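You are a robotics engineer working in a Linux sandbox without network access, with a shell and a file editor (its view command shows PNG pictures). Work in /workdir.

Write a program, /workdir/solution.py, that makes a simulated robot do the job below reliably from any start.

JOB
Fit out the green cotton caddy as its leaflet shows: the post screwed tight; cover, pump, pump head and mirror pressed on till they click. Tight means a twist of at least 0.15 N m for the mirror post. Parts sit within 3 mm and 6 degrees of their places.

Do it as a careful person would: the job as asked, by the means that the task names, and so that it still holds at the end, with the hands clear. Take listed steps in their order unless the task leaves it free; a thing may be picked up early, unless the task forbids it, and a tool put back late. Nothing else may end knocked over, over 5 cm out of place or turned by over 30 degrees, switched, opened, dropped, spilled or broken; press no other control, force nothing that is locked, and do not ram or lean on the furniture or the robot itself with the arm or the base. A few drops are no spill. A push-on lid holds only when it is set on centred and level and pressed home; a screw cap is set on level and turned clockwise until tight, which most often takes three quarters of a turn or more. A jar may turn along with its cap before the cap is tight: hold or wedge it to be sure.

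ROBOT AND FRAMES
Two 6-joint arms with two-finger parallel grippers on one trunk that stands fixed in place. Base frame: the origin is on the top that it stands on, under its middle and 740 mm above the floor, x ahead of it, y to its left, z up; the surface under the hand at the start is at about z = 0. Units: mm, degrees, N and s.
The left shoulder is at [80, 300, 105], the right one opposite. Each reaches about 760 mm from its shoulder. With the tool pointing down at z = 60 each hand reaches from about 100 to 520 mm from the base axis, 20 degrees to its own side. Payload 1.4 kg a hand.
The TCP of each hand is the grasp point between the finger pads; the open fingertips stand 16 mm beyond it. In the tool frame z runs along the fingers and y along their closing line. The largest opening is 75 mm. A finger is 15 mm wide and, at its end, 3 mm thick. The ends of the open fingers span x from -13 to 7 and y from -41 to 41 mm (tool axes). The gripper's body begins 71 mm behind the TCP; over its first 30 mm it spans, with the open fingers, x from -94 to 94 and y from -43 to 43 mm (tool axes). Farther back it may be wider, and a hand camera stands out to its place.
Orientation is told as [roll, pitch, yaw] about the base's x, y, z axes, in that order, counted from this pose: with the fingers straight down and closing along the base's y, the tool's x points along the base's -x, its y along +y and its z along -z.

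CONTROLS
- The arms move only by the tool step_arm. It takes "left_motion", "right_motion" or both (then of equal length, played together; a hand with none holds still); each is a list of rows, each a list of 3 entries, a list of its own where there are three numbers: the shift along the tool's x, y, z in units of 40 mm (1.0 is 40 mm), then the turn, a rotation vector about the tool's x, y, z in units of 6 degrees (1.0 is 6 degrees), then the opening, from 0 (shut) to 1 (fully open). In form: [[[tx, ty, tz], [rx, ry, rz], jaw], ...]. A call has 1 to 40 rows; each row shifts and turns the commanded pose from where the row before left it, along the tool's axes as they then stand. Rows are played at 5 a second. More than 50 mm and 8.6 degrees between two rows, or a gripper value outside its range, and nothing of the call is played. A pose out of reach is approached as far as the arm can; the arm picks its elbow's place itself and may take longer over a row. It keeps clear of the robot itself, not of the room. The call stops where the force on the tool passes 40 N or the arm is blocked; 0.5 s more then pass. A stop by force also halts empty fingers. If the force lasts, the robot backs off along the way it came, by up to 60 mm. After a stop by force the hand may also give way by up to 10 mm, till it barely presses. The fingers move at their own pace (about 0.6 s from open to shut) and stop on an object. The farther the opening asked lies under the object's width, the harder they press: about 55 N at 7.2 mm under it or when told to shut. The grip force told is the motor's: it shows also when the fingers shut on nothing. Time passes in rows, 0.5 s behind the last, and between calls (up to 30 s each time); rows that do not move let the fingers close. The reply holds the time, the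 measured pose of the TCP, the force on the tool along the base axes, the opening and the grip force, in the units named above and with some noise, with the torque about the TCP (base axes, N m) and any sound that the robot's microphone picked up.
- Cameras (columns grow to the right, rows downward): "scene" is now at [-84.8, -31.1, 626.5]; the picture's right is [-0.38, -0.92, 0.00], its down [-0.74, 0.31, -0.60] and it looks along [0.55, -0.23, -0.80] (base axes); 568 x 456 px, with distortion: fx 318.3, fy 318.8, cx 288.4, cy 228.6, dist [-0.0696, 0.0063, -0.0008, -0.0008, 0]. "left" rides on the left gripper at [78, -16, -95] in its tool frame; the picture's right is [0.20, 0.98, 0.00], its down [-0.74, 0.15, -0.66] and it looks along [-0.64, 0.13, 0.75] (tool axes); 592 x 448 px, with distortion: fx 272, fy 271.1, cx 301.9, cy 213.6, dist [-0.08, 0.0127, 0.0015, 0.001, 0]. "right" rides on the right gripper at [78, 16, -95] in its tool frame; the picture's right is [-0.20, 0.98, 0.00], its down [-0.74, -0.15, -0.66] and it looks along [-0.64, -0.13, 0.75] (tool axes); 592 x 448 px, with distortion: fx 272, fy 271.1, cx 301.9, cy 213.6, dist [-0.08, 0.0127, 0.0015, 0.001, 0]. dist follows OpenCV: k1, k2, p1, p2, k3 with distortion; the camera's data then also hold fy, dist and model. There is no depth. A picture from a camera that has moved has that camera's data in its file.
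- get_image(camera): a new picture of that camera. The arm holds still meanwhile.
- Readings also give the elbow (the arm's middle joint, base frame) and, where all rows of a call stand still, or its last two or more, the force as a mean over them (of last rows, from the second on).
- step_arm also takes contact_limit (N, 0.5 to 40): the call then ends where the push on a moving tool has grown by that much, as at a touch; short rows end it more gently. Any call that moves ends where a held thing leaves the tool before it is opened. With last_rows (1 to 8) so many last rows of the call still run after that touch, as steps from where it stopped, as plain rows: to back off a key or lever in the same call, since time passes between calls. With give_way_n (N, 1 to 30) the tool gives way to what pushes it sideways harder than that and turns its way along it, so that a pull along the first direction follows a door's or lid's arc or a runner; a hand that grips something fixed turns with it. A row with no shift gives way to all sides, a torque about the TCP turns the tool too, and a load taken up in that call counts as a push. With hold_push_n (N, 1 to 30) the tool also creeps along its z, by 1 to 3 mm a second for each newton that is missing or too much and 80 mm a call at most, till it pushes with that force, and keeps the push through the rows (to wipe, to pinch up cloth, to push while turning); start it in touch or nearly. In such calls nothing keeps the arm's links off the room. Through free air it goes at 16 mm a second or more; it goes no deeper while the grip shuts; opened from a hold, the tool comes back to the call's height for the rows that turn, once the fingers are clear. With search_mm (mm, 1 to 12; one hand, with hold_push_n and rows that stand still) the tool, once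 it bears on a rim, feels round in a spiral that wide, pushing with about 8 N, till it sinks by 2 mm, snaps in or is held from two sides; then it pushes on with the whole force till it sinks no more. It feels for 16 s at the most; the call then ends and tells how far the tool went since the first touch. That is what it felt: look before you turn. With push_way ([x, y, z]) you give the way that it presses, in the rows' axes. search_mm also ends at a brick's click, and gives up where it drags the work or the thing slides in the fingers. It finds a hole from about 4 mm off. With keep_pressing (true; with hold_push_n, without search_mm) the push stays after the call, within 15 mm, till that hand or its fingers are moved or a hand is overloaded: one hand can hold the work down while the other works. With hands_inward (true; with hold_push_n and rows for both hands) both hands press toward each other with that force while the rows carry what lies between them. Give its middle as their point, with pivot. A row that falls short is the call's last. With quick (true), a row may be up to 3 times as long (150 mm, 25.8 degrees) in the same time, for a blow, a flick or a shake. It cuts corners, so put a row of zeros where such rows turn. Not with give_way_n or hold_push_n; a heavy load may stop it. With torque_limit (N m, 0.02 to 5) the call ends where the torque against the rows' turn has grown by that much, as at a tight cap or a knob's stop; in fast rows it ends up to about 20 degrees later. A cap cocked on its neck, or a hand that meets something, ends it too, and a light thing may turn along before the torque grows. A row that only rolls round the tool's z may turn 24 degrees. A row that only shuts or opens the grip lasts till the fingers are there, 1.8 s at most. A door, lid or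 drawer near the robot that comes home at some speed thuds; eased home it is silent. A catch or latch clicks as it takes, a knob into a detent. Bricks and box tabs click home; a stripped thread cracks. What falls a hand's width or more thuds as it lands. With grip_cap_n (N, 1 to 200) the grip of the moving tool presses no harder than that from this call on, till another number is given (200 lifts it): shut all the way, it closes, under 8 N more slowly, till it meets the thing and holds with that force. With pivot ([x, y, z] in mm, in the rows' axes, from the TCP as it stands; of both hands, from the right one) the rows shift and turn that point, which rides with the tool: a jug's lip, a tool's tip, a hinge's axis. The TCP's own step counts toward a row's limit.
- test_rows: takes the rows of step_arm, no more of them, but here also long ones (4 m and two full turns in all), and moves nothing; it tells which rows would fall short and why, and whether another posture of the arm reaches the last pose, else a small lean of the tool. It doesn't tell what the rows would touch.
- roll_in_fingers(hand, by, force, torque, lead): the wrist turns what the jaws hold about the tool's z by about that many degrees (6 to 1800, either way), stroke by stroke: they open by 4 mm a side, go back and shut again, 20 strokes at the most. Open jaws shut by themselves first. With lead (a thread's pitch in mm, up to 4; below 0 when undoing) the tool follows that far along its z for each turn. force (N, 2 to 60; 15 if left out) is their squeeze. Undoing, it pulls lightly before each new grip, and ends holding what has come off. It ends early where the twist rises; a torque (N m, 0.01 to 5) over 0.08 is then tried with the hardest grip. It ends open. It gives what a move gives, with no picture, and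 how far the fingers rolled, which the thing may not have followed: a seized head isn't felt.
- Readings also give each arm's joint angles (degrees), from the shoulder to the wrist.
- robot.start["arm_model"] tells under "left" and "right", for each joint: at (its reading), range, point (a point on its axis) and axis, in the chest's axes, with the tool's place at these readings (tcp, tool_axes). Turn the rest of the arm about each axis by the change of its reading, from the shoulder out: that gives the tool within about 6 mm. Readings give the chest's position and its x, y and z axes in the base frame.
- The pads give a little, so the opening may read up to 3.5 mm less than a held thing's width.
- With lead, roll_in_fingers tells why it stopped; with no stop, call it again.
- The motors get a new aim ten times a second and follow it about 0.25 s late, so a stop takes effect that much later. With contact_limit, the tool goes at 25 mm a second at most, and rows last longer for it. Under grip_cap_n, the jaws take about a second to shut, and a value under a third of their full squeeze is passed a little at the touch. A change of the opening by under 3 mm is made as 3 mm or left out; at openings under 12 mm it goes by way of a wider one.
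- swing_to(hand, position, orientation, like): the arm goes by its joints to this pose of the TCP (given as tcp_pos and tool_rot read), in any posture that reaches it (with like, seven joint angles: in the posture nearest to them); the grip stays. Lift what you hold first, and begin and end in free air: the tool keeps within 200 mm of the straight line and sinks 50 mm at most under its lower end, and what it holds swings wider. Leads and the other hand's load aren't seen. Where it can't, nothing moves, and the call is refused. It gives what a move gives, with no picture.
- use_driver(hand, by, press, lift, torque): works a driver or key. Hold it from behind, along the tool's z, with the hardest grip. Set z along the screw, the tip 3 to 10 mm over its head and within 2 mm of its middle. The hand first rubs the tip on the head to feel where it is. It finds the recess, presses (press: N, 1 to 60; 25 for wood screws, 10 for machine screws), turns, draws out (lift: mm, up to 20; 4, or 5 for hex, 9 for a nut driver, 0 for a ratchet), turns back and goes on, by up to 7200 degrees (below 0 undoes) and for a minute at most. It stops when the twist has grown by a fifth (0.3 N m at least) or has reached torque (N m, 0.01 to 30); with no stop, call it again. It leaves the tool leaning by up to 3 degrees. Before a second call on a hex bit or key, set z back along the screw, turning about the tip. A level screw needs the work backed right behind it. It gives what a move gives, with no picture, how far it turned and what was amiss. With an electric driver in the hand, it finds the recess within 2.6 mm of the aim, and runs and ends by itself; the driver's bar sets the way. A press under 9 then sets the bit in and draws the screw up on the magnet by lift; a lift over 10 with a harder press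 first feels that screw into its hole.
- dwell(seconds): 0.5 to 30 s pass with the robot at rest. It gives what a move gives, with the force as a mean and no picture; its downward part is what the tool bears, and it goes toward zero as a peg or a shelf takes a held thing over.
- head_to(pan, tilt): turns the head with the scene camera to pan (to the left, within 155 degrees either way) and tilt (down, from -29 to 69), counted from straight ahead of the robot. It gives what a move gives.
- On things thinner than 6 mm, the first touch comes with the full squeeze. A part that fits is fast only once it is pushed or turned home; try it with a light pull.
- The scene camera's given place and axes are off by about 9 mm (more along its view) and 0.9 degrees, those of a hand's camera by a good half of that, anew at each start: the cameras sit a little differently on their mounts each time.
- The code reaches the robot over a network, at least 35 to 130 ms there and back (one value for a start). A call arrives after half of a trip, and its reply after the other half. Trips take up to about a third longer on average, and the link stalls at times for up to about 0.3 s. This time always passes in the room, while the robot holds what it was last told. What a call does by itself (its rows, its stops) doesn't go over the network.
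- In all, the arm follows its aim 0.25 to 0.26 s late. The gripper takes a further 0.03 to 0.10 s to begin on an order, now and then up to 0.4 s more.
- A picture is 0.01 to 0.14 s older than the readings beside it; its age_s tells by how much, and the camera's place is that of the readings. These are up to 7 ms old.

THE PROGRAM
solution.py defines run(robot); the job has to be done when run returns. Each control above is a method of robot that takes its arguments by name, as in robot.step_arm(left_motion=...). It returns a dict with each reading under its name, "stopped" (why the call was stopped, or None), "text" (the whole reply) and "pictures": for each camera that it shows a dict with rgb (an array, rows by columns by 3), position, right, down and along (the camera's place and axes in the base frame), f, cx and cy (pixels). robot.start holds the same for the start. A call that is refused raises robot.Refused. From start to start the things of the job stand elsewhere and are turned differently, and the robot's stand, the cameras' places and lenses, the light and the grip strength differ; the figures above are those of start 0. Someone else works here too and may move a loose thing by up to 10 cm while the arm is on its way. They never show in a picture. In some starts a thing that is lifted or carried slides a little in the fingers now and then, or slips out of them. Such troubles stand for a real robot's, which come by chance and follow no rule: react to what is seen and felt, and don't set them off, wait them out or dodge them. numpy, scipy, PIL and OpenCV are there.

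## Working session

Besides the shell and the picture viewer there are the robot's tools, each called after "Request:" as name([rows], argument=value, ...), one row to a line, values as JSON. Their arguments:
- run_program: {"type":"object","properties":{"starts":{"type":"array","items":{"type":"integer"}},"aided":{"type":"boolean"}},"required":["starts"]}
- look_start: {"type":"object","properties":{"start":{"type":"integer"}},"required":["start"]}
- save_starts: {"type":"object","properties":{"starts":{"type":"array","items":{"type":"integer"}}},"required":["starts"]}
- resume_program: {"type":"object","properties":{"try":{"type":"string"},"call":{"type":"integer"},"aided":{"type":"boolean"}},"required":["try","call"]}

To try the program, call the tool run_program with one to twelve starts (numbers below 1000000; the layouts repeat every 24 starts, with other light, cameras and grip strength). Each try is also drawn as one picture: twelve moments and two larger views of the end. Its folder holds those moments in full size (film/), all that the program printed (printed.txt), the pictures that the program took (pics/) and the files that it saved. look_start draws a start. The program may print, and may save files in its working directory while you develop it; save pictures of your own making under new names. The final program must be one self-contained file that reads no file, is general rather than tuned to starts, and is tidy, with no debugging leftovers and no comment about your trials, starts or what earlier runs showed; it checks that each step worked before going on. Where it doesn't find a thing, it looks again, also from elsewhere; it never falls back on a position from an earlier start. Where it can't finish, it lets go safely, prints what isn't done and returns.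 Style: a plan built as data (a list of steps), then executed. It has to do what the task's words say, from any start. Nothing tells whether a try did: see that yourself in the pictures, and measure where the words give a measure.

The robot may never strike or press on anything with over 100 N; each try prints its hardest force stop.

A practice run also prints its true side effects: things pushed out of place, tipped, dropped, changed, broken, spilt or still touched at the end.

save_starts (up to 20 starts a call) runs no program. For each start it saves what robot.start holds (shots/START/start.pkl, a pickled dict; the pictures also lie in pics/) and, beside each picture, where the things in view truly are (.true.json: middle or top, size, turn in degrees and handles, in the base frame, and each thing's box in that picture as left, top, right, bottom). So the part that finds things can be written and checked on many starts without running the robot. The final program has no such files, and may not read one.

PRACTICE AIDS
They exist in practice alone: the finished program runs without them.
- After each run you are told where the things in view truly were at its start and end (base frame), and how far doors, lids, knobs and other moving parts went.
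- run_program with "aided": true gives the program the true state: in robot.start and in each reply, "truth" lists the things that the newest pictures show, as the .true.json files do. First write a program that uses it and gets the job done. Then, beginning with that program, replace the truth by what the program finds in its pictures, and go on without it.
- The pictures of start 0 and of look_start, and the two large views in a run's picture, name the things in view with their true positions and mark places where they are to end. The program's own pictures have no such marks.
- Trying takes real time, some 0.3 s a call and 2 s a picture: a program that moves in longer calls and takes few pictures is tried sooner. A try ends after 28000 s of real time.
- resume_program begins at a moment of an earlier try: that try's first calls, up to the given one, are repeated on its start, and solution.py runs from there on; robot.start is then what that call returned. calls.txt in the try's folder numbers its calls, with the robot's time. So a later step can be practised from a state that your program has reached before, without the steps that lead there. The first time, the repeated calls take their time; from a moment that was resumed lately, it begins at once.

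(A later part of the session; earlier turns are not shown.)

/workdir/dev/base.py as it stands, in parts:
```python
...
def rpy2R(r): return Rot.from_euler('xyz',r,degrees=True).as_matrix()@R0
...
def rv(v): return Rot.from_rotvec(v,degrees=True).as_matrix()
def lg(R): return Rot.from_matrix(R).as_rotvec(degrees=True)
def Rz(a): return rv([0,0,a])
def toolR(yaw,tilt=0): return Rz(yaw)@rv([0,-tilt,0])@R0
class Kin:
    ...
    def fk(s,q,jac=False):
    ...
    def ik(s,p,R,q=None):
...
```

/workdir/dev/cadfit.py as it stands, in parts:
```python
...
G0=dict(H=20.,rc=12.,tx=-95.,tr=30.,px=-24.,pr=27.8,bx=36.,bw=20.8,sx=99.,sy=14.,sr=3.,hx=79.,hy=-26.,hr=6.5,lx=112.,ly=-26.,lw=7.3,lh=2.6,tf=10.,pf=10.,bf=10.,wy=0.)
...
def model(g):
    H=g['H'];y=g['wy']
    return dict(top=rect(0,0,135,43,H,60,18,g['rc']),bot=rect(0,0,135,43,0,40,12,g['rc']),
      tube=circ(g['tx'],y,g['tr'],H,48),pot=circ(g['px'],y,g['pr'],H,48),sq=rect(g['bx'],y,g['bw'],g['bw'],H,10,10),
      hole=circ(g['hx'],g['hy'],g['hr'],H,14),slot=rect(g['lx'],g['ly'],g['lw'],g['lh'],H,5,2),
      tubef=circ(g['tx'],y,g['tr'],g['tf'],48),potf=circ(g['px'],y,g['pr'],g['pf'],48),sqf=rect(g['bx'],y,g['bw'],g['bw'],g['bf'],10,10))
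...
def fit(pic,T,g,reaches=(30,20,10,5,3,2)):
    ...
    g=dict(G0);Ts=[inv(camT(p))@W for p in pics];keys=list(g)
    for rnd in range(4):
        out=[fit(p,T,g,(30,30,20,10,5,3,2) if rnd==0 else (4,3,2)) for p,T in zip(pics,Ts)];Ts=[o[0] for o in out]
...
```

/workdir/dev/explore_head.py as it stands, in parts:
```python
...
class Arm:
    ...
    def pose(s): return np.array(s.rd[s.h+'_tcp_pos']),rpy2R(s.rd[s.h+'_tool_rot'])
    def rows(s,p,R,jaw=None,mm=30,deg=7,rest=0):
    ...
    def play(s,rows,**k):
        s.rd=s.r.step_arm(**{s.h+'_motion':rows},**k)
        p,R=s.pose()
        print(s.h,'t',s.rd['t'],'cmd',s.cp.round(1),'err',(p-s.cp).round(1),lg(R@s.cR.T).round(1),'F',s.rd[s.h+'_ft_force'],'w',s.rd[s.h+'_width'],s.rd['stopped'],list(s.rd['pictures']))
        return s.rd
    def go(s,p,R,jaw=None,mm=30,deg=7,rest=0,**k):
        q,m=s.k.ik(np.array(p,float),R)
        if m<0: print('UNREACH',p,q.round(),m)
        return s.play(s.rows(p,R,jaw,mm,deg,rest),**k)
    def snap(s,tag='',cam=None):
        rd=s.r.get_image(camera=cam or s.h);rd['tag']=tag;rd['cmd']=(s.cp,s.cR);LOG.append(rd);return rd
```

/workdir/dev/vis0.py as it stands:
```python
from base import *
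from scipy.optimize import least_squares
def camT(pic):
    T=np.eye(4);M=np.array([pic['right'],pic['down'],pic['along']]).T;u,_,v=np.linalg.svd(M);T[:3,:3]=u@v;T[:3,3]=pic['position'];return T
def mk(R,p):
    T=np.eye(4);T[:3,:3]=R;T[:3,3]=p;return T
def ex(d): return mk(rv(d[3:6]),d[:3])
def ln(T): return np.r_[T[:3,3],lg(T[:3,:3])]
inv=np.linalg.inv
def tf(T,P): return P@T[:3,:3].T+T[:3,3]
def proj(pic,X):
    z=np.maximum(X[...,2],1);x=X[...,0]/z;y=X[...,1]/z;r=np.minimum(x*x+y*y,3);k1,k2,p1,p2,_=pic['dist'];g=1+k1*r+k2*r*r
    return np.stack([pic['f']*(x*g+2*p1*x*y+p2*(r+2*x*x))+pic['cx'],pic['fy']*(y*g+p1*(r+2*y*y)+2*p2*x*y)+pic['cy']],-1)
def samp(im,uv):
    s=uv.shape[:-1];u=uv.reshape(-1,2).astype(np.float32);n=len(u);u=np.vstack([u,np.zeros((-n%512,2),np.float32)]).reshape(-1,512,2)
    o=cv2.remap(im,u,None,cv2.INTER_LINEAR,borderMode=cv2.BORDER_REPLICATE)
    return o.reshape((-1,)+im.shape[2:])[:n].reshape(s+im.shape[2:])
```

View /workdir/v/a.png

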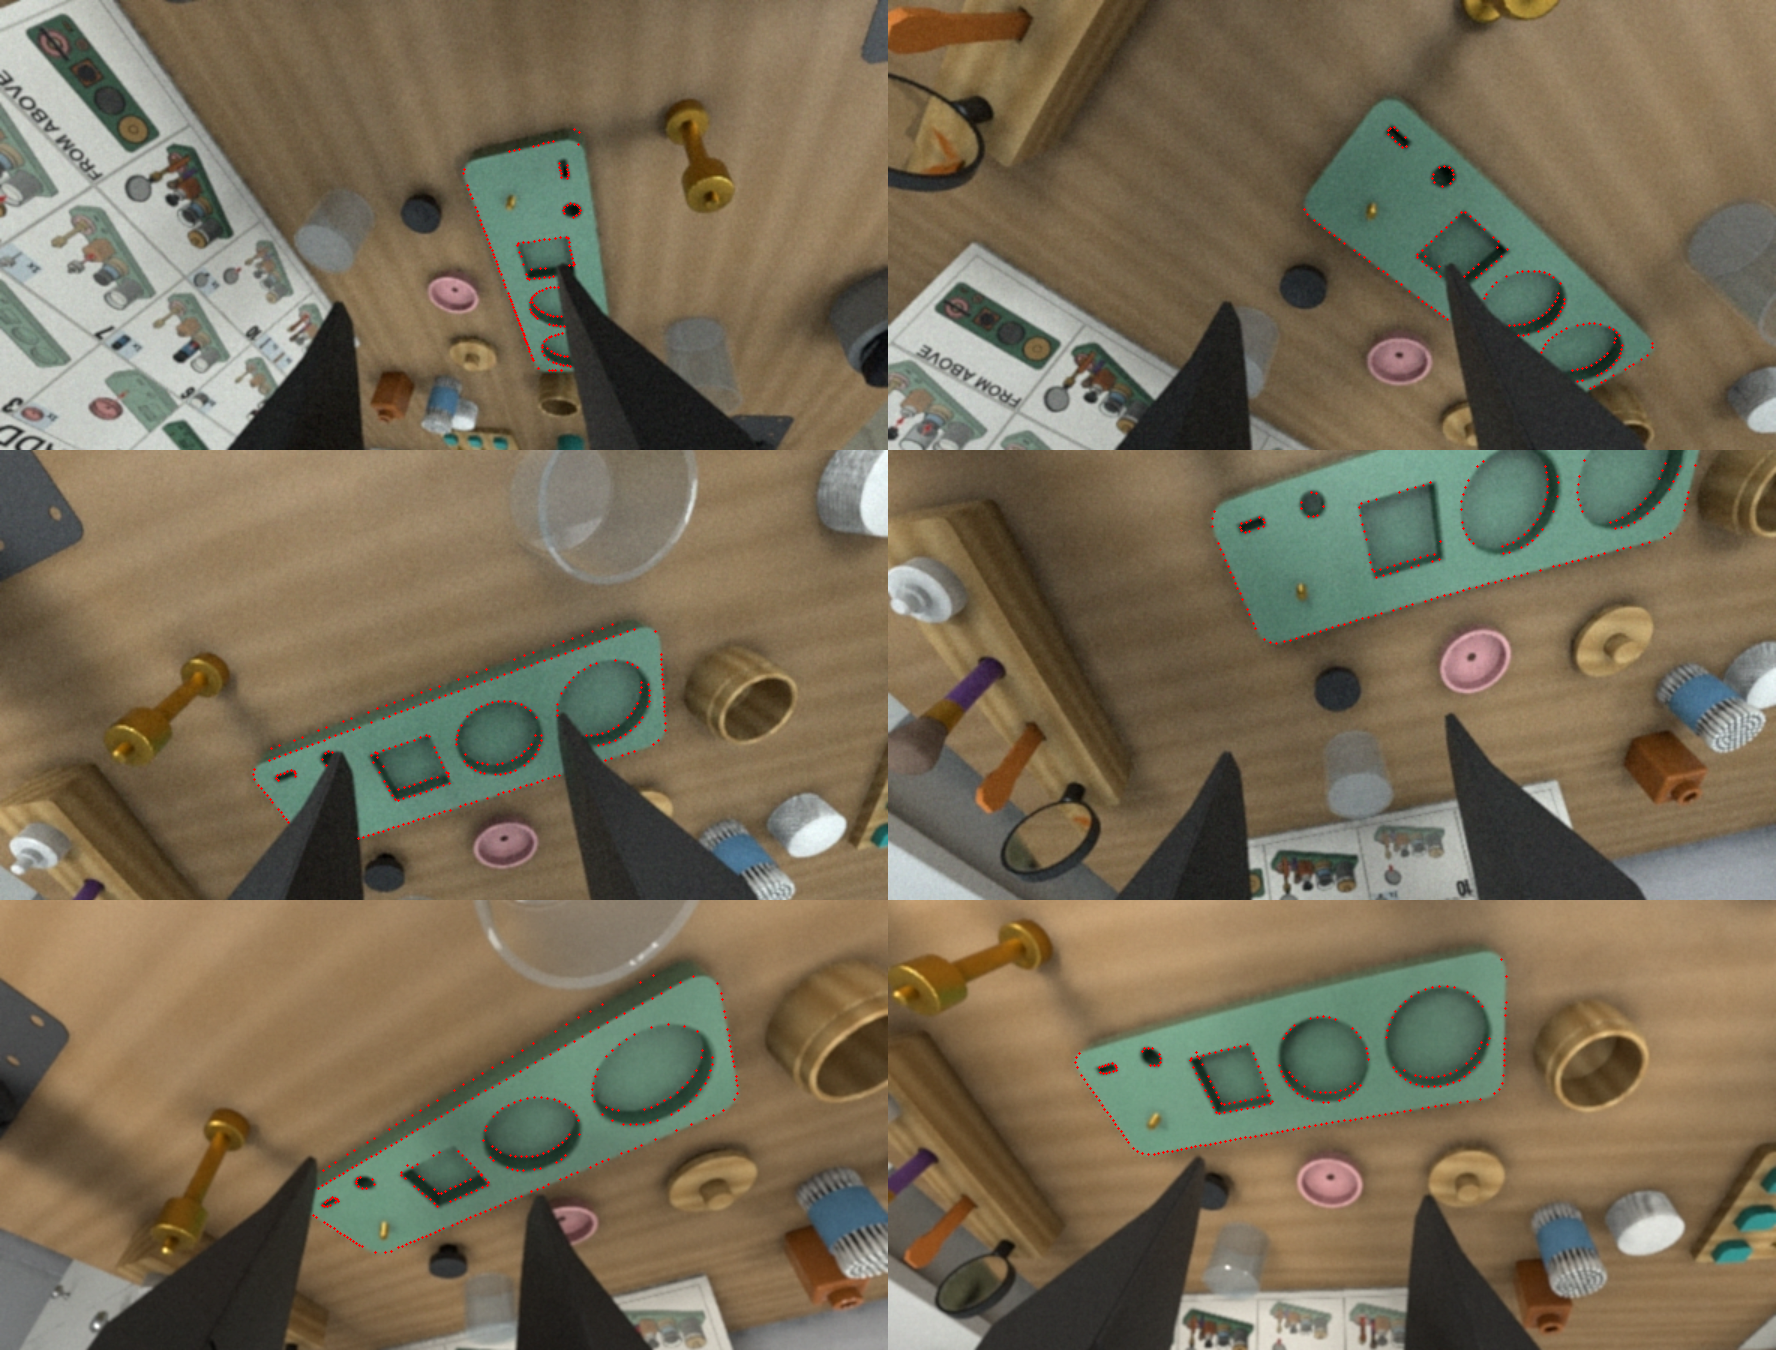

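```bash
cd /workdir; sed -i "s/^G0=.*/G0=dict(H=16.3,rc=13.,tx=-96.8,tr=29.8,px=-27.9,pr=27.7,bx=34.,bw=20.8,hx=79.,hy=-28.,hr=6.,lx=114.,ly=-28.,lw=6.9,lh=2.3,tf=4.,pf=4.,bf=4.,wy=-.5,Ht=16.3,tw=43.,bw2=43.)/; s/top=rect(0,0,135,43,H,60,18,g\['rc'\]),bot=rect(0,0,135,43,/top=rect(0,0,135,g['tw'],g['Ht'],60,18,g['rc']),bot=rect(0,0,135,g['bw2'],/; s/range(4):/range(6):/" dev/cadfit.py; python3 dev/cadfit.py runs/005_start2 | tail -3 | cut -c1-900
cat > dev/armfit.py <<'E'
from vis0 import *
import sys
def load(run):
    D=pickle.load(open(run+'/log.pkl','rb'));Ts=pickle.load(open(run+'/Ts.pkl','rb'))
    c=[t for t in D['start']['truth'] if t['name']=='caddy base'][0];W=mk(Rz(c['yaw']),c['centre'][:2]+[0]);out={}
    for h in('right','left'):
        k=Kin(D['start'],h);S=[]
        for l,T in zip(D['log'],Ts):
            if h not in l['pictures']:continue
            rd=l['rd'];q=np.array(rd[h+'_joint angles'])[[0,1,3,4,5,6]];tool=mk(rpy2R(rd[h+'_tool_rot']),rd[h+'_tcp_pos'])
            qc=k.ik(*l['cmd'],q)[0]
            S.append(dict(q=q,tool=tool,cam=camT(l['pictures'][h]),true=W@inv(T),tag=l['tag'],qc=qc))
        out[h]=(k,S)
    return out,W
if __name__=='__main__':
    np.set_printoptions(precision=2,suppress=True,linewidth=200)
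    out,W=load(sys.argv[1])
    for h,(k,S) in out.items():
        print(h,ln(inv(S[0]['tool'])@S[0]['cam']))
        for s in S[:24]:
            p,R=k.fk(s['q']);E=s['true']@inv(s['cam']);t=E@s['tool']
            print(s['tag'],s['q'],'fk',(p-s['tool'][:3,3]).round(1),'dp',t[:3,3]-s['tool'][:3,3],'dr',lg(E[:3,:3]),'dq',(s['q']-s['qc']).round(1))
E
python3 dev/armfit.py runs/005_start2
```

```text
{'H': 16.3, 'rc': 13.0, 'tx': -96.89, 'tr': 29.81, 'px': -27.91, 'pr': 27.76, 'bx': 34.11, 'bw': 20.82, 'hx': 79.19, 'hy': -27.99, 'hr': 6.05, 'lx': 114.23, 'ly': -28.01, 'lw': 6.97, 'lh': 2.31, 'tf': 3.85, 'pf': 3.89, 'bf': 4.03, 'wy': -0.13, 'Ht': 17.12, 'tw': 42.99, 'bw2': 42.71}
[(192, 0.11), (343, 0.09), (356, 0.13), (216, 0.12), (320, 0.1), (306, 0.1), (337, 0.1), (312, 0.11), (322, 0.12), (293, 0.11), (307, 0.12), (301, 0.1), (338, 0.11), (318, 0.11), (178, 0.12), (224, 0.12), (289, 0.11), (244, 0.13), (345, 0.11), (336, 0.12), (317, 0.1), (312, 0.1), (219, 0.1), (250, 0.1), (329, 0.11), (267, 0.12), (222, 0.11), (364, 0.11), (325, 0.11), (348, 0.11), (345, 0.11), (353, 0.1), (353, 0.11), (347, 0.09), (349, 0.1), (284, 0.1), (354, 0.11), (263, 0.13), (325, 0.11), (351, 0.09), (215, 0.1), (218, 0.1), (208, 0.1), (211, 0.13), (100, 0.09), (286, 0.09), (100, 0.08), (87, 0.11), (256, 0.12), (266, 0.1), (235, 0.1), (343, 0.08), (349, 0.1), (351, 0.09), (342, 0.09), (263, 0.11), (348, 0.09), (246, 0.11), (313, 0.09), (360, 0.1), (254, 0.09), (252, 0.11), (369, 0.08), (364, 0.09), (363, 0.09), (367, 0.09), (298, 0.11), (260, 0.12), (19, 0.25), (71, 0.09), (275, 0.08
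bot near 1337 -0.0 0.11 | hole far 429 0.0 0.12 | hole near 399 0.09 0.21 | pot far 1385 0.04 0.1 | pot near 1369 -0.01 0.14 | potf far 1198 -0.0 0.13 | slot far 433 -0.03 0.14 | slot near 462 0.04 0.11 | sq far 1055 0.04 0.11 | sq near 1200 0.02 0.16 | sqf far 930 0.0 0.12 | top far 7436 -0.0 0.08 | top near 2562 -0.01 0.07 | tube far 1349 0.06 0.11 | tube near 1284 -0.03 0.15 | tubef far 1208 0.0 0.12 | 
right [ 77.53  16.52 -94.21 -29.49 -36.25  96.9 ]
cal [ 29.4 -19.1 102.8  76.4  90.  -54.6] fk [-0.3 -0.   0.1] dp [ -2.87 -14.92  -4.35] dr [-3.44  1.16  0.59] dq [-0.8  0.4 -1.1  0.1 -0.8  0. ]
cal [ 46.8  -9.2 100.2  76.6  94.8  49.8] fk [-0.2 -0.1  0.3] dp [-1.21 -8.56 -1.88] dr [-3.84  0.3   0.94] dq [-0.3 -0.2 -0.8  0.3  0.1 -0.4]
cal [ 59.5 -29.5 125.7  53.   99.9  45.4] fk [-0.1 -0.5 -0.2] dp [  1.53 -11.44  -8.34] dr [-3.91 -0.41  0.23] dq [-0.3  0.5 -0.9  0.9 -0.3  0.6]
cal [ 31.3 -29.  124.7  51.8  83.2 -54.7] fk [-0.2 -0.2  0.3] dp [ -0.02 -14.65  -8.74] dr [-3.67  1.58  0.36] dq [ 0.7 -0.2  0.5 -0.1  0.3  0.6]
cal [ 49.9  -9.1 107.1  60.5  74.   48.1] fk [ 0.4 -0.1 -0.2] dp [ 0.81 -9.73 -4.69] dr [-3.77 -0.17  0.52] dq [ 0.1 -0.3 -0.6  0.6  0.6 -0.2]
cal [ 14.3 -24.9 112.4  66.9  80.6   4.9] fk [-0.5 -0.1 -0.4] dp [-8.49 -3.94 -6.97] dr [-2.88  1.97  0.73] dq [ 0.6  0.3 -0.6  0.6  0.3  0.4]
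cal [ 40.9 -11.2 109.6  56.7  75.   48.2] fk [-0.4 -0.3 -0.2] dp [-1.4  -7.38 -5.89] dr [-3.74  0.41  0.35] dq [-0.1 -0.9  0.9  0.5  0.5  0. ]
cal [ 45.1  -3.  103.4  65.2  87.4  75.4] fk [-0.3  0.1  0.2] dp [ 0.88 -5.54 -3.32] dr [-3.65  0.19  0.97] dq [-0.  -0.8  0.8 -0.2 -0.3 -0.3]
rep [ 45.6  -2.8 103.4  65.1  88.   76.4] fk [-0.2  0.1  0.1] dp [-0.46 -4.4  -3.49] dr [-3.78  0.17  1.16] dq [ 0.5 -0.6  0.8 -0.3  0.3  0.7]
rep [ 44.9  -2.7 102.7  65.8  87.7  75.4] fk [ 0.  -0.1  0.1] dp [ 0.95 -5.36 -3.02] dr [-3.71  0.27  0.92] dq [-0.2 -0.5  0.1  0.4 -0.  -0.3]
rep [ 44.9  -2.7 102.7  65.8  87.6  75.4] fk [-0.1  0.   0.1] dp [ 1.15 -5.4  -2.95] dr [-3.72  0.36  0.94] dq [-0.2 -0.5  0.1  0.4 -0.1 -0.3]
cal [56.3 -4.1 99.3 62.7 76.4 60.3] fk [ 0.  -0.1  0.1] dp [ 2.18 -9.19 -5.72] dr [-3.92 -0.58  0.38] dq [-0.2  0.2  1.2  0.1  0.5  0.5]
cal [ 54.9 -33.5 129.8  54.2  97.2  71.5] fk [-0.2  0.1  0.5] dp [ 0.65 -6.79 -7.5 ] dr [-3.82 -0.31  0.76] dq [ 0.5  0.1 -0.7  1.  -0.1 -0.2]
cal [ 40.6  -8.9 113.2  69.3  78.6  50.4] fk [-0.3 -0.2 -0.1] dp [-1.23 -6.35 -0.48] dr [-3.57  0.43  1.47] dq [ 0.2 -0.9  1.1 -0.5  0.5  0.3]
cal [ 36.4   7.8  89.8  82.5  94.1 -13.7] fk [-0.5  0.2 -0.2] dp [-1.43 -9.8   3.8 ] dr [-3.28  1.22  1.69] dq [ 0.5 -0.7  1.1 -0.4 -0.2  0.6]
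cal [ 41.3  -1.  100.4  65.9  85.9 -73.8] fk [-0.2  0.1 -0.3] dp [  5.79 -16.76  -2.43] dr [-4.1   1.14  0.97] dq [ 0.3  0.3 -0.1  0.3  0.4  0.5]
cal [ 33.4 -12.1 105.9  73.6  84.1 -69.4] fk [-0.3 -0.  -0.3] dp [  2.41 -15.74  -1.82] dr [-3.82  1.31  1.34] dq [ 0.5  0.3 -0.3 -0.4  0.6 -0.1]
cal [ 55.6 -14.8 113.7  62.1  98.7 -54.4] fk [-0.4 -0.2 -0.4] dp [  8.36 -18.22  -1.77] dr [-4.17  0.23  0.77] dq [ 0.   0.2 -0.5  0.6 -0.3 -0.1]
cal [ 37.9  -7.  113.9  44.9  72.6  47.5] fk [-0.2 -0.2  0.2] dp [-2.59 -4.97 -6.92] dr [-3.68  0.64  0.55] dq [ 0.4  0.4 -0.4  0.7  0.7 -0.4]
rep [ 37.7  -7.2 115.   43.9  72.3  48.1] fk [-0.1  0.2  0.5] dp [-2.69 -4.8  -7.05] dr [-3.73  0.69  0.46] dq [ 0.2  0.2  0.7 -0.3  0.4  0.2]
rep [ 37.4  -7.9 114.4  44.5  72.1  47.6] fk [ 0.2 -0.1 -0.2] dp [-1.46 -6.19 -6.93] dr [-3.63  0.65  0.19] dq [-0.1 -0.5  0.1  0.3  0.2 -0.3]
rep [ 37.4  -7.9 114.4  44.5  72.   47.6] fk [ 0.1  0.  -0.1] dp [-1.59 -6.09 -7.02] dr [-3.66  0.6   0.18] dq [-0.1 -0.5  0.1  0.3  0.1 -0.3]
cal [ 25.5  -8.4 111.4  57.2  79.6 -71.8] fk [-0.1  0.2  0.2] dp [  0.11 -13.42  -5.41] dr [-3.6   1.93  0.9 ] dq [ 0.3  0.2 -0.3  0.3 -0.3  0.2]
cal [ 37.   -1.7 101.2  61.3  88.8  30.7] fk [-0.4 -0.1  0.1] dp [-3.67 -7.52 -3.61] dr [-3.78  1.17  0.63] dq [-0.  -0.4  0.7 -0.3 -0.2 -0.2]
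left [ 78.43 -16.2  -93.97 -34.41 -27.84  74.79]
cal [ 32.7 -14.9 122.7  51.   72.1  63.9] fk [-0.3 -0.2  0. ] dp [15.74 26.21 32.94] dr [-0.61 18.15 -3.44] dq [-0.1 -0.   0.2 -0.2  0.6 -0. ]
cal [ 56.7  10.1  88.6  68.9  84.9 -28.9] fk [-0.2  0.4 -0.3] dp [16.89 22.1  -4.51] dr [ 4.13  2.19 -1.96] dq [-0.3 -0.3  0.5 -0.3 -0.4  0.5]
cal [56.9 28.4 56.9 74.2 88.5 58.2] fk [-0.1  0.1 -0.3] dp [  6.73 -24.94  19.37] dr [10.19  7.76  0.98] dq [-0.2 -0.5  0.4 -0.2 -0.5 -0.3]
cal [38.7 11.1 83.8 72.8 89.6 43.4] fk [-0.4 -0.2 -0.1] dp [-69.24 -47.45  32.1 ] dr [14.79 -9.04  5.09] dq [ 0.3  0.7 -0.3  0.4 -0.2  0.3]
cal [ 45.2 -14.9 108.6  66.3  97.5   9.2] fk [-0.3  0.3 -0.1] dp [ 3.12 24.25 -5.56] dr [ 3.81  3.41 -2.03] dq [-0.4  0.5 -0.6  0.9 -0.3  0.4]
cal [47.1  6.4 87.2 55.6 76.6 41.9] fk [-0.5  0.1  0.1] dp [  3.18  23.91 -14.51] dr [ 3.92  2.41 -2.12] dq [-0.3 -0.  -0.2  0.9  0.2 -0.6]
cal [ 57.  -10.  100.9  58.9  98.6 -17.7] fk [-0.5  0.1  0.1] dp [13.5  23.52 -8.7 ] dr [ 5.    2.18 -1.91] dq [-0.2  0.9 -0.8  0.8 -0.4  0.5]
cal [59.5  5.8 92.2 58.1 91.2 49.7] fk [-0.3 -0.2  0.5] dp [  5.1   27.73 -11.49] dr [ 4.85  2.29 -2.19] dq [-0.1 -0.3  0.1  0.8  0.4 -0.4]
rep [59.5  6.  92.1 57.6 90.9 49.8] fk [-0.   0.1  0. ] dp [  4.81  26.62 -11.41] dr [ 4.74  2.2  -2.32] dq [-0.1 -0.1  0.   0.3  0.1 -0.3]
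rep [59.6  6.6 92.  57.1 90.8 50.4] fk [-0.3 -0.1 -0.2] dp [  4.66  26.45 -11.94] dr [ 4.69  2.22 -2.27] dq [-0.   0.5 -0.1 -0.2 -0.   0.3]
rep [59.6  6.6 92.  57.1 90.8 50.4] fk [-0.3 -0.1 -0.2] dp [  4.68  26.25 -11.83] dr [ 4.75  2.27 -2.22] dq [-0.   0.5 -0.1 -0.2 -0.   0.3]
cal [ 46.5  -9.3 104.   74.1  76.7  -8.4] fk [-0.4 -0.2 -0. ] dp [ 7.92 22.13 -4.03] dr [ 3.31  2.43 -2.17] dq [ 0.1  1.  -0.8 -0.4  0.2  0.4]
cal [70.7 19.6 80.3 65.3 97.9 28.1] fk [-0.2 -0.1 -0.3] dp [14.62 29.6  -5.85] dr [ 5.27  1.9  -2.07] dq [-0.3 -0.2 -0.  -0.  -0.5 -0.5]
cal [ 63.7  17.   85.4  71.7  92.7 -41.1] fk [-0.5 -0.4 -0.2] dp [19.26 17.75 -2.44] dr [ 4.56  2.08 -2.27] dq [ 0.4  0.9 -0.3 -0.4  0.1  0.4]
cal [55.9  1.2 99.  68.  98.2 36.8] fk [-0.2 -0.3  0.2] dp [ 2.68 25.87 -4.  ] dr [ 4.19  3.08 -2.49] dq [ 0.2  1.  -0.8  0.4 -0.4 -0.5]
cal [64.9  0.4 99.9 67.3 98.3 74.9] fk [-0.1  0.1  0.1] dp [ 2.05 25.75 -7.03] dr [ 4.61  2.68 -2.16] dq [-0.1  0.9 -0.8  0.5 -0.3 -0.3]
cal [ 37.7   3.2 103.4  58.5  77.5  36.5] fk [-0.2  0.   0.2] dp [-2.17 20.86 -5.85] dr [ 2.69  3.26 -2.4 ] dq [ 0.2 -0.8  1.  -0.2  0.4  0.4]
cal [ 46.3  -5.8 104.2  53.8  94.9   6.6] fk [-0.2 -0.4 -0. ] dp [ 5.36 24.94 -9.34] dr [ 4.21  3.06 -2.  ] dq [-0.   0.8 -0.5  0.7 -0.2  0.7]
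cal [57.8 -5.9 99.4 58.3 78.  49.9] fk [-0.2  0.2 -0.3] dp [  5.18  25.07 -13.6 ] dr [ 4.27  1.78 -2.16] dq [-0.3  0.9 -1.   1.   0.4 -0.4]
rep [ 58.   -7.3 100.1  57.8  77.8  50. ] fk [-0.3  0.  -0.1] dp [  5.36  25.44 -14.12] dr [ 4.16  1.62 -2.18] dq [-0.1 -0.5 -0.3  0.5  0.2 -0.3]
rep [ 58.3  -6.5 100.5  57.   77.8  50.8] fk [-0.3 -0.2  0.4] dp [  4.91  24.88 -14.15] dr [ 4.15  1.77 -2.25] dq [ 0.2  0.3  0.1 -0.3  0.2  0.5]
rep [ 58.3  -6.5 100.5  57.   77.8  50.8] fk [-0.3 -0.1  0.3] dp [  4.86  24.82 -14.25] dr [ 4.16  1.71 -2.27] dq [ 0.2  0.3  0.1 -0.3  0.2  0.5]
cal [ 55.3  -8.4 111.8  65.   88.5  49.3] fk [-0.4  0.3  0.3] dp [ 1.53 25.24 -4.74] dr [ 3.68  2.82 -2.49] dq [ 0.5  0.2 -0.1 -0.5 -0.4  0.6]
cal [ 33.6  -6.5 110.8  42.1  87.1 -19.7] fk [-0.2 -0.1  0.5] dp [ 5.64 20.51 -9.88] dr [ 3.64  3.35 -2.14] dq [ 0.5 -0.5  0.2  0.4  0.9  0.7]
```

```bash
cd /workdir; cat > dev/armfit2.py <<'E'
from armfit import *
np.set_printoptions(precision=2,suppress=True,linewidth=200)
def grav(k,q):
    p,R,J,A,P=k.fk(q,True)
    # point masses: (position, kg, last joint that carries it)
    M=[((P[1]+P[2])/2,1.4,1),((P[2]+P[3])/2,1.0,2),(P[3]*.5+P[4]*.5,.45,3),(P[4]*.5+P[5]*.5,.4,4),(p+R@[-40,0,-85],.7,5)]
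    return np.array([sum(np.cross(x-P[j],[0,0,-9.81*m])@A[j] for x,m,l in M if l>=j) for j in range(6)])/1000
def prep(k,S):
    M=np.mean([ln(inv(s['tool'])@s['cam']) for s in S],0);M=ex(M)
    for s in S:
        T=s['cam']@inv(M);s['qq']=k.ik(T[:3,3],T[:3,:3],s['q'])[0];s['g']=grav(k,s['qq']);s['dq']=s['qq']-s['qc']
    return M
def run(k,S,M,use,verbose=False):
    sizes=dict(off=6,mount=6,W=3,comp=6,play=6,base=3,fr=6,gain=6,link=9,s1=6,c1=6,gp=6);sig=dict(off=3,mount=np.array([4,4,4,.6,.6,.6]),W=.4,comp=1,play=1,base=np.array([3,1,1]),fr=1,gain=.02,link=2,s1=2,c1=2,gp=1)
    def un(x):
        o={};i=0
        for n,m in sizes.items():
            if n in use:o[n]=x[i:i+m];i+=m
            else:o[n]=np.zeros(m)
        return o
    def res(x,raw=False):
        o=un(x);r=[];C=np.array([280,-55,0]);Wd=mk(Rz(o['W'][2]),C+np.r_[o['W'][:2],0])@mk(np.eye(3),-C)
        B=mk(rv([*o['base'][1:],0]),k.pt[0]+[0,0,o['base'][0]])@mk(np.eye(3),-k.pt[0]);MM=M@ex(o['mount']);l=o['link']
        for s in S:
            q=s['qq'];qq=q+o['off']+o['comp']*s['g']+o['play']*np.clip(s['dq']/.2,-1,1)+o['fr']*s['dq']+o['gain']*(q-k.at)+o['s1']*np.sin(np.radians(q))+o['c1']*np.cos(np.radians(q))+o['gp']*np.tanh(s['g']/.03)
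            p,R,J,A,P=k.fk(qq,True)
            p=p+l[0]*(P[2]-P[1])/264+l[1]*(P[3]-P[2])/252+l[2]*(P[4]-P[3])/84+l[3]*A[1]+l[4]*np.cross(A[0],A[1])
            T=Wd@B@mk(R,p)@MM;ref=tf(inv(s['true']),np.array([[280,-55,16.]]))[0]
            r.append(np.r_[tf(T,ref[None])[0]-[280,-55,16],lg(T[:3,:3]@s['true'][:3,:3].T)*4])
        r=np.array(r)
        if raw:return r
        return np.r_[r.ravel(),np.concatenate([o[n]/sig[n]*.3 for n in use])]
    f=least_squares(res,np.zeros(sum(sizes[n] for n in use)),loss='cauchy',f_scale=1.,max_nfev=30);r=res(f.x,True)
    print(use,'sd',np.median(abs(r),0)*1.48/[1,1,1,4,4,4])
    if verbose:
        for n in use:print('   ',n,un(f.x)[n])
    return r
if __name__=='__main__':
  for rn in sys.argv[1:]:
    out,W=load(rn)
    for h,(k,S) in out.items():
        M=prep(k,S);print(rn,h)
        E=np.array([ln(inv(s['cam'])@s['true']) for s in S]);S=[s for s,e in zip(S,E) if abs(e-np.median(E,0))[3:].max()<4]
        b=['off','mount','W']
        run(k,S,M,b,1)
        for e in (['comp'],['comp','play'],['comp','fr'],['comp','base'],['comp','gain'],['comp','link'],['comp','gp']): run(k,S,M,b+e,1 if e==['comp','play'] else 0)
        run(k,S,M,b+['comp','play','base','gain','link','gp'],1)
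E
time python3 dev/armfit2.py runs/005_start2
```

```text
runs/005_start2 right
['off', 'mount', 'W'] sd [0.68 0.88 0.44 0.14 0.13 0.2 ]
    off [ 1.33 -0.3   1.15  2.35  2.36 -0.86]
    mount [ 1.32 -2.62 -7.95 -0.01  0.26  0.07]
    W [16.05  0.29 -0.77]
['off', 'mount', 'W', 'comp'] sd [0.64 0.76 0.34 0.1  0.1  0.24]
['off', 'mount', 'W', 'comp', 'play'] sd [0.45 0.41 0.29 0.1  0.09 0.08]
    off [ 1.47 -0.77  1.51  2.52  2.34 -0.74]
    mount [ 1.05 -4.24 -6.63  0.03  0.26  0.09]
    W [17.31  0.28 -0.79]
    comp [-0.    0.05 -0.12  0.52  1.2   1.16]
    play [0.18 0.04 0.   0.01 0.05 0.05]
['off', 'mount', 'W', 'comp', 'fr'] sd [0.53 0.47 0.33 0.09 0.1  0.07]
['off', 'mount', 'W', 'comp', 'base'] sd [0.58 0.68 0.26 0.08 0.11 0.21]
['off', 'mount', 'W', 'comp', 'gain'] sd [0.61 0.75 0.4  0.1  0.11 0.16]
['off', 'mount', 'W', 'comp', 'link'] sd [0.58 0.91 0.33 0.08 0.08 0.25]
['off', 'mount', 'W', 'comp', 'gp'] sd [0.68 0.83 0.31 0.11 0.09 0.24]
['off', 'mount', 'W', 'comp', 'play', 'base', 'gain', 'link', 'gp'] sd [0.28 0.34 0.24 0.09 0.09 0.08]
    off [ 1.06  0.07 -0.42  2.87  2.33 -0.67]
    mount [ 1.05 -2.81 -8.04  0.07  0.24  0.08]
    W [17.32  1.64 -0.4 ]
    comp [-0.   -0.04  0.13  0.48  0.97  0.  ]
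    play [0.18 0.05 0.02 0.01 0.05 0.04]
    base [-4.11  0.12 -0.22]
    gain [0.   0.01 0.   0.01 0.   0.  ]
    link [ 0.13 -0.54  0.65  0.96  0.23 -0.   -0.   -0.   -0.  ]
    gp [-0.    0.01 -0.06  0.32  0.03  0.12]
runs/005_start2 left
['off', 'mount', 'W'] sd [0.55 1.02 0.6  0.2  0.11 0.17]
    off [-3.    0.38  1.08  3.32 -0.62 -3.07]
    mount [ 7.83  0.13 -5.31  0.18  0.28  0.03]
    W [ 0.21 -9.01 -2.32]
['off', 'mount', 'W', 'comp'] sd [0.47 0.77 0.48 0.09 0.09 0.17]
['off', 'mount', 'W', 'comp', 'play'] sd [0.35 0.41 0.48 0.08 0.08 0.08]
    off [-3.18 -1.05  1.18  3.44 -0.58 -2.92]
    mount [ 7.49 -1.9  -2.9   0.28  0.33  0.07]
    W [  0.18 -11.5   -2.66]
    comp [-0.    0.11 -0.    0.62  0.94  0.37]
    play [ 0.13  0.04 -0.02  0.01  0.05  0.04]
['off', 'mount', 'W', 'comp', 'fr'] sd [0.31 0.45 0.47 0.08 0.08 0.07]
['off', 'mount', 'W', 'comp', 'base'] sd [0.61 0.59 0.36 0.08 0.09 0.14]
['off', 'mount', 'W', 'comp', 'gain'] sd [0.63 0.57 0.63 0.11 0.07 0.1 ]
['off', 'mount', 'W', 'comp', 'link'] sd [0.56 0.72 0.51 0.08 0.09 0.16]
['off', 'mount', 'W', 'comp', 'gp'] sd [0.56 0.69 0.47 0.08 0.07 0.14]
['off', 'mount', 'W', 'comp', 'play', 'base', 'gain', 'link', 'gp'] sd [0.37 0.48 0.29 0.15 0.11 0.13]
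    off [-1.53 -0.14 -0.51  1.75 -0.78 -4.46]
    mount [ 3.3  -1.17 -1.32  0.58  1.37 -1.1 ]
    W [ 0.75 -0.74 -1.81]
    comp [-0.    0.15  0.25  0.47 -0.09 -0.02]
    play [0.14 0.02 0.   0.01 0.07 0.07]
    base [ 0.37 -0.24 -0.73]
    gain [-0.02 -0.02 -0.01  0.01 -0.01 -0.  ]
    link [ 0.63  1.01 -0.07  0.13  1.25  0.    0.    0.   -0.  ]
    gp [ 0.   -0.11 -0.45  1.57 -0.   -0.54]
real	1m59.586s
user	2m4.497s
sys	0m0.088s
```

```bash
cd /workdir; sed -i "s/^        print(s.h,'t'\(.*\))$/        print(s.h,'t'\1,file=OUT,flush=True)/; s/^LOG=\[\]/LOG=[];OUT=open('out.txt','w')/" dev/explore_head.py; cat > dev/e4.py <<'E'
def run(robot):
    R=Arm(robot,'right');A=R;rng=np.random.default_rng(1)
    A.go(A.cp+[0,0,15],A.cR,1);A.go(A.cp+[20,0,70],toolR(0,25),1)
    p=np.array([290,-70,110.]);M=toolR(35,8)
    A.go(p+[0,0,60],M);A.go(p,M,rest=1)
    q0=A.k.ik(p,M)[0];rec=[]
    def note(tag,qc,pic):
        rd=A.rd;q=A.k.ik(*A.pose(),q0)[0]
        rec.append(dict(tag=tag,qc=qc.copy(),q=q,qj=np.array(rd['right_joint angles'])[[0,1,3,4,5,6]],p=A.pose()[0],cp=A.cp,F=rd['right_ft_force'],pic=A.snap()['pictures']['right'] if pic else None))
    q=q0.copy()
    for i,s in enumerate([1]*10+[-1]*20+[1]*16):
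        q=q+.2*s;A.play(A.rows(*A.k.fk(q)));note('sweep',q,i%2)
    band=np.array([.5,.8,.9,.6,.6,.6])
    for name,amps in [('a',[2,-1.7,1.4,-1.2,1,-.8,.6,-.4]),('b',[1.6,1.6,-1.3,-1.3,1.1,1.1,-.9,-.9,.7,.7,-.5,-.5]),('c',[3,-2.6,2.2,-1.9,1.6,-1.4,1.2,-1,.8,-.6,.4])]:
        for i in range(8):
            A.go(p+rng.normal(0,8,3),M@rv(rng.normal(0,3,3)))
            q=A.k.ik(p+rng.normal(0,2,3),M,q0)[0];rows=[]
            for a in amps+[0]: rows+=A.rows(*A.k.fk(q+a*band*[1,1,-1,1,1,1]),mm=49,deg=8.5)
            A.play(rows);note(name,q,True)
    pickle.dump(dict(rec=rec,start=robot.start),open('log.pkl','wb'))
E
cat dev/base.py dev/explore_head.py dev/e4.py > solution.py
```

```text
(no output)
```

Request:
run_program(starts=[2,3], aided=true)

```text
start 2: the program ran to its end; ended at 136 s after 145 calls; force stops 0; side effects: none; picture: runs/006_start2/film.png
truly, at the start (base frame, mm): caddy base middle [281.0, -55.0, 16.0], turned -87.0 degrees; ring dish middle [383.0, -45.0, 7.0], turned -94.0 degrees; pad tube middle [156.0, 36.0, 39.0], turned -68.0 degrees; bud pot middle [296.0, 129.0, 20.0], turned -93.0 degrees; toner bottle middle [532.0, 135.0, 35.0], turned -88.0 degrees; cotton pad stack middle [191.0, 202.0, 15.0], turned -88.0 degrees; cotton pad stack middle [455.0, 211.0, 15.0], turned -106.0 degrees; cotton bud bundle middle [454.0, 141.0, 36.0], turned -96.0 degrees; tube lid middle [392.0, 62.0, 14.0], turned -100.0 degrees; face brush middle [284.0, -344.0, 78.0], turned -99.0 degrees; cream spatula middle [334.0, -352.0, 68.0], turned -9.0 degrees; mirror post middle [182.0, -185.0, 49.0], turned -111.0 degrees; toner pump middle [235.0, -336.0, 39.0], turned -99.0 degrees; bud cover middle [457.0, -151.0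, 27.0], turned -102.0 degrees; pump head middle [376.0, -148.0, 11.0], turned -72.0 degrees; swivel mirror middle [390.0, -361.0, 84.0], turned -99.0 degrees
truly, at the end (base frame, mm): caddy base middle [281.0, -55.0, 16.0], turned -87.0 degrees; ring dish middle [383.0, -45.0, 7.0], turned -94.0 degrees; pad tube middle [156.0, 36.0, 39.0], turned -68.0 degrees; bud pot middle [296.0, 129.0, 20.0], turned -93.0 degrees; toner bottle middle [532.0, 135.0, 35.0], turned -88.0 degrees; cotton pad stack middle [191.0, 202.0, 15.0], turned -88.0 degrees; cotton pad stack middle [455.0, 211.0, 15.0], turned -106.0 degrees; cotton bud bundle middle [454.0, 141.0, 36.0], turned -96.0 degrees; tube lid middle [392.0, 62.0, 14.0], turned -100.0 degrees; face brush middle [284.0, -344.0, 78.0], turned -99.0 degrees; cream spatula middle [334.0, -352.0, 68.0], turned -9.0 degrees; mirror post middle [182.0, -185.0, 49.0], turned -111.0 degrees; toner pump middle [235.0, -336.0, 39.0], turned -99.0 degrees; bud cover middle [457.0, -151.0, 27.0], turned -102.0 degrees; pump head middle [376.0, -148.0, 11.0], turned -72.0 degrees; swivel mirror middle [390.0, -361.0, 84.0], turned -99.0 degrees

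start 3: the program ran to its end; ended at 132 s after 145 calls; force stops 0; side effects: none; picture: runs/006_start3/film.png
truly, at the start (base frame, mm): caddy base middle [237.0, -49.0, 16.0], turned -83.0 degrees; ring dish middle [376.0, -159.0, 7.0], turned -88.0 degrees; pad tube middle [300.0, 147.0, 39.0], turned -96.0 degrees; bud pot middle [461.0, 9.0, 20.0], turned -109.0 degrees; toner bottle middle [514.0, 163.0, 35.0], turned -128.0 degrees; cotton pad stack middle [188.0, 221.0, 15.0], turned -119.0 degrees; cotton pad stack middle [358.0, 230.0, 15.0], turned -95.0 degrees; cotton bud bundle middle [470.0, 92.0, 36.0], turned -90.0 degrees; tube lid middle [391.0, 96.0, 14.0], turned -79.0 degrees; face brush middle [291.0, -337.0, 78.0], turned -83.0 degrees; cream spatula middle [341.0, -331.0, 68.0], turned 7.0 degrees; mirror post middle [317.0, -247.0, 49.0], turned -70.0 degrees; toner pump middle [241.0, -343.0, 39.0], turned -83.0 degrees; bud cover middle [469.0, -152.0, 27.0], turned -94.0 degrees; pump head middle [458.0, -268.0, 11.0], turned -93.0 degrees; swivel mirror middle [397.0, -324.0, 84.0], turned -83.0 degrees
truly, at the end (base frame, mm): caddy base middle [237.0, -49.0, 16.0], turned -83.0 degrees; ring dish middle [376.0, -159.0, 7.0], turned -88.0 degrees; pad tube middle [300.0, 147.0, 39.0], turned -96.0 degrees; bud pot middle [461.0, 9.0, 20.0], turned -109.0 degrees; toner bottle middle [514.0, 163.0, 35.0], turned -128.0 degrees; cotton pad stack middle [188.0, 221.0, 15.0], turned -119.0 degrees; cotton pad stack middle [358.0, 230.0, 15.0], turned -95.0 degrees; cotton bud bundle middle [470.0, 92.0, 36.0], turned -90.0 degrees; tube lid middle [391.0, 96.0, 14.0], turned -79.0 degrees; face brush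 middle [291.0, -337.0, 78.0], turned -83.0 degrees; cream spatula middle [341.0, -331.0, 68.0], turned 7.0 degrees; mirror post middle [317.0, -247.0, 49.0], turned -70.0 degrees; toner pump middle [241.0, -343.0, 39.0], turned -83.0 degrees; bud cover middle [469.0, -152.0, 27.0], turned -94.0 degrees; pump head middle [458.0, -268.0, 11.0], turned -93.0 degrees; swivel mirror middle [397.0, -324.0, 84.0], turned -83.0 degrees
```

```bash
cd /workdir; ls runs; python3 -c "import matplotlib"
```

```text
002_start1
003_start0
004_start0
005_start2
006_start2
006_start3Traceback (most recent call last):
  File "<string>", line 1, in <module>
    import matplotlib
ModuleNotFoundError: No module named 'matplotlib'
```

```bash
cd /workdir; sed -i "s/^G0=.*/G0=dict(H=16.3,rc=13.,tx=-96.9,tr=29.8,px=-27.9,pr=27.76,bx=34.1,bw=20.8,hx=79.2,hy=-28.,hr=6.05,lx=114.2,ly=-28.,lw=6.97,lh=2.3,tf=3.9,pf=3.9,bf=4.,wy=-.1,Ht=17.1,tw=43.,bw2=42.7)/" dev/cadfit.py; cat > dev/a4.py <<'E'
from cadfit import *
np.set_printoptions(precision=2,suppress=True,linewidth=200)
for rn in ['runs/006_start2','runs/006_start3']:
    D=pickle.load(open(rn+'/log.pkl','rb'));c=[t for t in D['start']['truth'] if t['name']=='caddy base'][0];W=mk(Rz(c['yaw']),c['centre'][:2]+[0])
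    E0=None;rows={}
    for i,r in enumerate(D['rec']):
        s=''
        if r['pic']:
            T=fit(r['pic'],inv(camT(r['pic']))@(W if E0 is None else E0),G0,(30,30,20,10,5,3,2,2))[0];E=camT(r['pic'])@T
            if E0 is None:E0=E
            s=np.array([tf(E,np.array([[0,0,16.]]))[0]-tf(E0,np.array([[0,0,16.]]))[0]])[0];s=np.r_[s,lg(E[:3,:3]@E0[:3,:3].T)]
        if r['tag']=='sweep':
            if rn[-1]=='2' and (i%2): print(i,r['q']-r['qc'],r['p']-r['cp'],s)
        else: rows.setdefault(r['tag'],[]).append(np.r_[r['q']-r['qc'],r['p']-r['cp'],s])
    for k,v in rows.items(): print(k,'mean',np.mean(v,0),'\n  sd',np.std(v,0))
E
python3 dev/a4.py
```

```text
1 [-0.25  0.19 -0.56 -0.08 -0.18 -0.14] [2.72 1.3  1.33] [0. 0. 0. 0. 0. 0.]
3 [-0.29 -0.1  -0.7  -0.22 -0.47 -0.37] [3.23 2.47 3.35] [-0.27 -0.67 -0.37 -0.12 -0.03 -0.08]
5 [-0.13 -0.44 -0.55 -0.32 -0.35 -0.09] [2.54 2.91 4.38] [-0.76 -0.83 -0.57 -0.1   0.21 -0.02]
7 [-0.25 -0.58 -0.4  -0.26 -0.47 -0.39] [2.25 1.91 4.41] [-0.66 -1.19 -0.95 -0.11  0.25 -0.07]
9 [-0.14 -0.7  -0.3  -0.28 -0.32 -0.05] [1.75 2.07 4.54] [-1.02 -1.9  -1.15 -0.21  0.34 -0.14]
11 [-0.02 -0.23  0.07  0.06  0.07  0.16] [-0.25 -0.49  0.91] [ 0.16 -2.16 -0.84 -0.13  0.27 -0.34]
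13 [0.3  0.12 0.51 0.22 0.29 0.18] [-2.96 -1.69 -2.52] [ 0.93 -2.36 -0.81 -0.04  0.32 -0.38]
15 [0.35 0.48 0.33 0.44 0.21 0.41] [-3.47 -1.23 -3.65] [ 0.77 -2.37 -0.54 -0.02  0.21 -0.37]
17 [0.5  0.63 0.5  0.55 0.41 0.36] [-4.58 -1.9  -5.17] [ 1.58 -1.93  0.04  0.08  0.07 -0.42]
19 [0.33 0.44 0.71 0.12 0.34 0.36] [-3.4 -1.7 -5.3] [ 1.57 -1.66  0.39  0.06  0.07 -0.3 ]
21 [0.26 0.77 0.33 0.28 0.26 0.37] [-2.51 -1.03 -5.52] [ 1.61 -1.01  0.56  0.1   0.09 -0.22]
23 [0.39 0.82 0.57 0.32 0.33 0.28] [-3.72 -1.49 -6.95] [ 2.07 -0.87  0.74  0.1   0.06 -0.25]
25 [0.31 0.82 0.54 0.37 0.17 0.48] [-3.82 -1.28 -6.86] [ 2.1  -0.41  1.13  0.09 -0.   -0.16]
27 [0.36 0.79 0.22 0.26 0.31 0.29] [-2.3  -0.19 -5.48] [ 2.4   0.09  1.33  0.1  -0.12 -0.1 ]
29 [0.3  0.61 0.72 0.11 0.44 0.6 ] [-2.97 -1.43 -6.79] [ 2.72  0.15  1.95  0.09 -0.08 -0.1 ]
31 [ 0.02  0.22  0.25 -0.22 -0.    0.03] [-0.1   0.11 -2.28] [ 1.74  0.79  1.68  0.06 -0.05  0.01]
33 [-0.15 -0.21 -0.11 -0.53 -0.31 -0.34] [2.08 1.62 1.74] [ 0.86  1.31  1.54  0.02 -0.12  0.15]
35 [-0.11 -0.52 -0.26 -0.45 -0.51 -0.18] [1.58 2.51 4.05] [ 1.04  1.02  0.92 -0.07 -0.11  0.13]
37 [-0.25 -0.62 -0.39 -0.26 -0.5  -0.11] [1.99 1.77 5.08] [ 0.6   0.41  0.57 -0.07  0.09  0.1 ]
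39 [-0.19 -0.56 -0.43 -0.21 -0.48 -0.42] [1.9 1.8 4.8] [ 0.36  0.35  0.22 -0.05  0.1   0.09]
41 [-0.23 -0.58 -0.31 -0.34 -0.56 -0.14] [1.82 2.1  4.33] [-0.08 -0.01 -0.06 -0.12  0.04 -0.05]
43 [-0.32 -0.63 -0.36 -0.47 -0.6  -0.4 ] [2.73 2.27 4.65] [-0.08 -0.43 -0.51 -0.11  0.04 -0.07]
45 [-0.31 -0.48 -0.44 -0.12 -0.52 -0.26] [2.04 1.51 4.18] [-0.38 -1.21 -0.42 -0.15  0.25 -0.11]
a mean [-0.01 -0.    0.04  0.05 -0.11 -0.06 -0.4  -0.11 -0.13  0.84 -0.58  0.34 -0.03  0.03 -0.15] 
  sd [0.09 0.21 0.19 0.12 0.09 0.12 0.52 0.15 0.63 0.32 0.27 0.21 0.03 0.04 0.06]
b mean [-0.01 -0.03 -0.09  0.16 -0.16 -0.11 -0.45  0.04  0.59  1.2  -0.87  0.17 -0.02  0.03 -0.2 ] 
  sd [0.09 0.1  0.18 0.11 0.14 0.15 0.67 0.54 0.49 0.34 0.31 0.14 0.04 0.05 0.08]
c mean [ 0.04  0.09  0.04  0.07 -0.12 -0.04 -0.73  0.04 -0.66  1.   -1.01  0.12 -0.03  0.04 -0.18] 
  sd [0.05 0.1  0.12 0.11 0.04 0.1  0.55 0.27 0.35 0.18 0.22 0.12 0.03 0.04 0.04]
a mean [-0.01 -0.15  0.3  -0.13 -0.07 -0.01 -0.61 -0.45 -0.46  0.87 -0.81  0.29  0.03 -0.   -0.18] 
  sd [0.06 0.26 0.33 0.28 0.08 0.08 0.8  0.51 0.68 0.24 0.19 0.36 0.02 0.1  0.07]
b mean [-0.02 -0.17  0.12  0.11 -0.1   0.06 -0.87 -0.51  0.41  0.9  -0.73  0.27  0.03  0.01 -0.14] 
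  sd [0.05 0.11 0.22 0.15 0.09 0.11 0.34 0.49 0.6  0.32 0.33 0.14 0.04 0.05 0.06]
c mean [ 0.02 -0.12  0.22 -0.   -0.05 -0.07 -0.84 -0.55 -0.32  0.72 -0.7   0.33  0.02 -0.04 -0.13] 
  sd [0.07 0.06 0.1  0.16 0.08 0.1  0.35 0.58 0.37 0.28 0.33 0.14 0.04 0.1  0.06]
```

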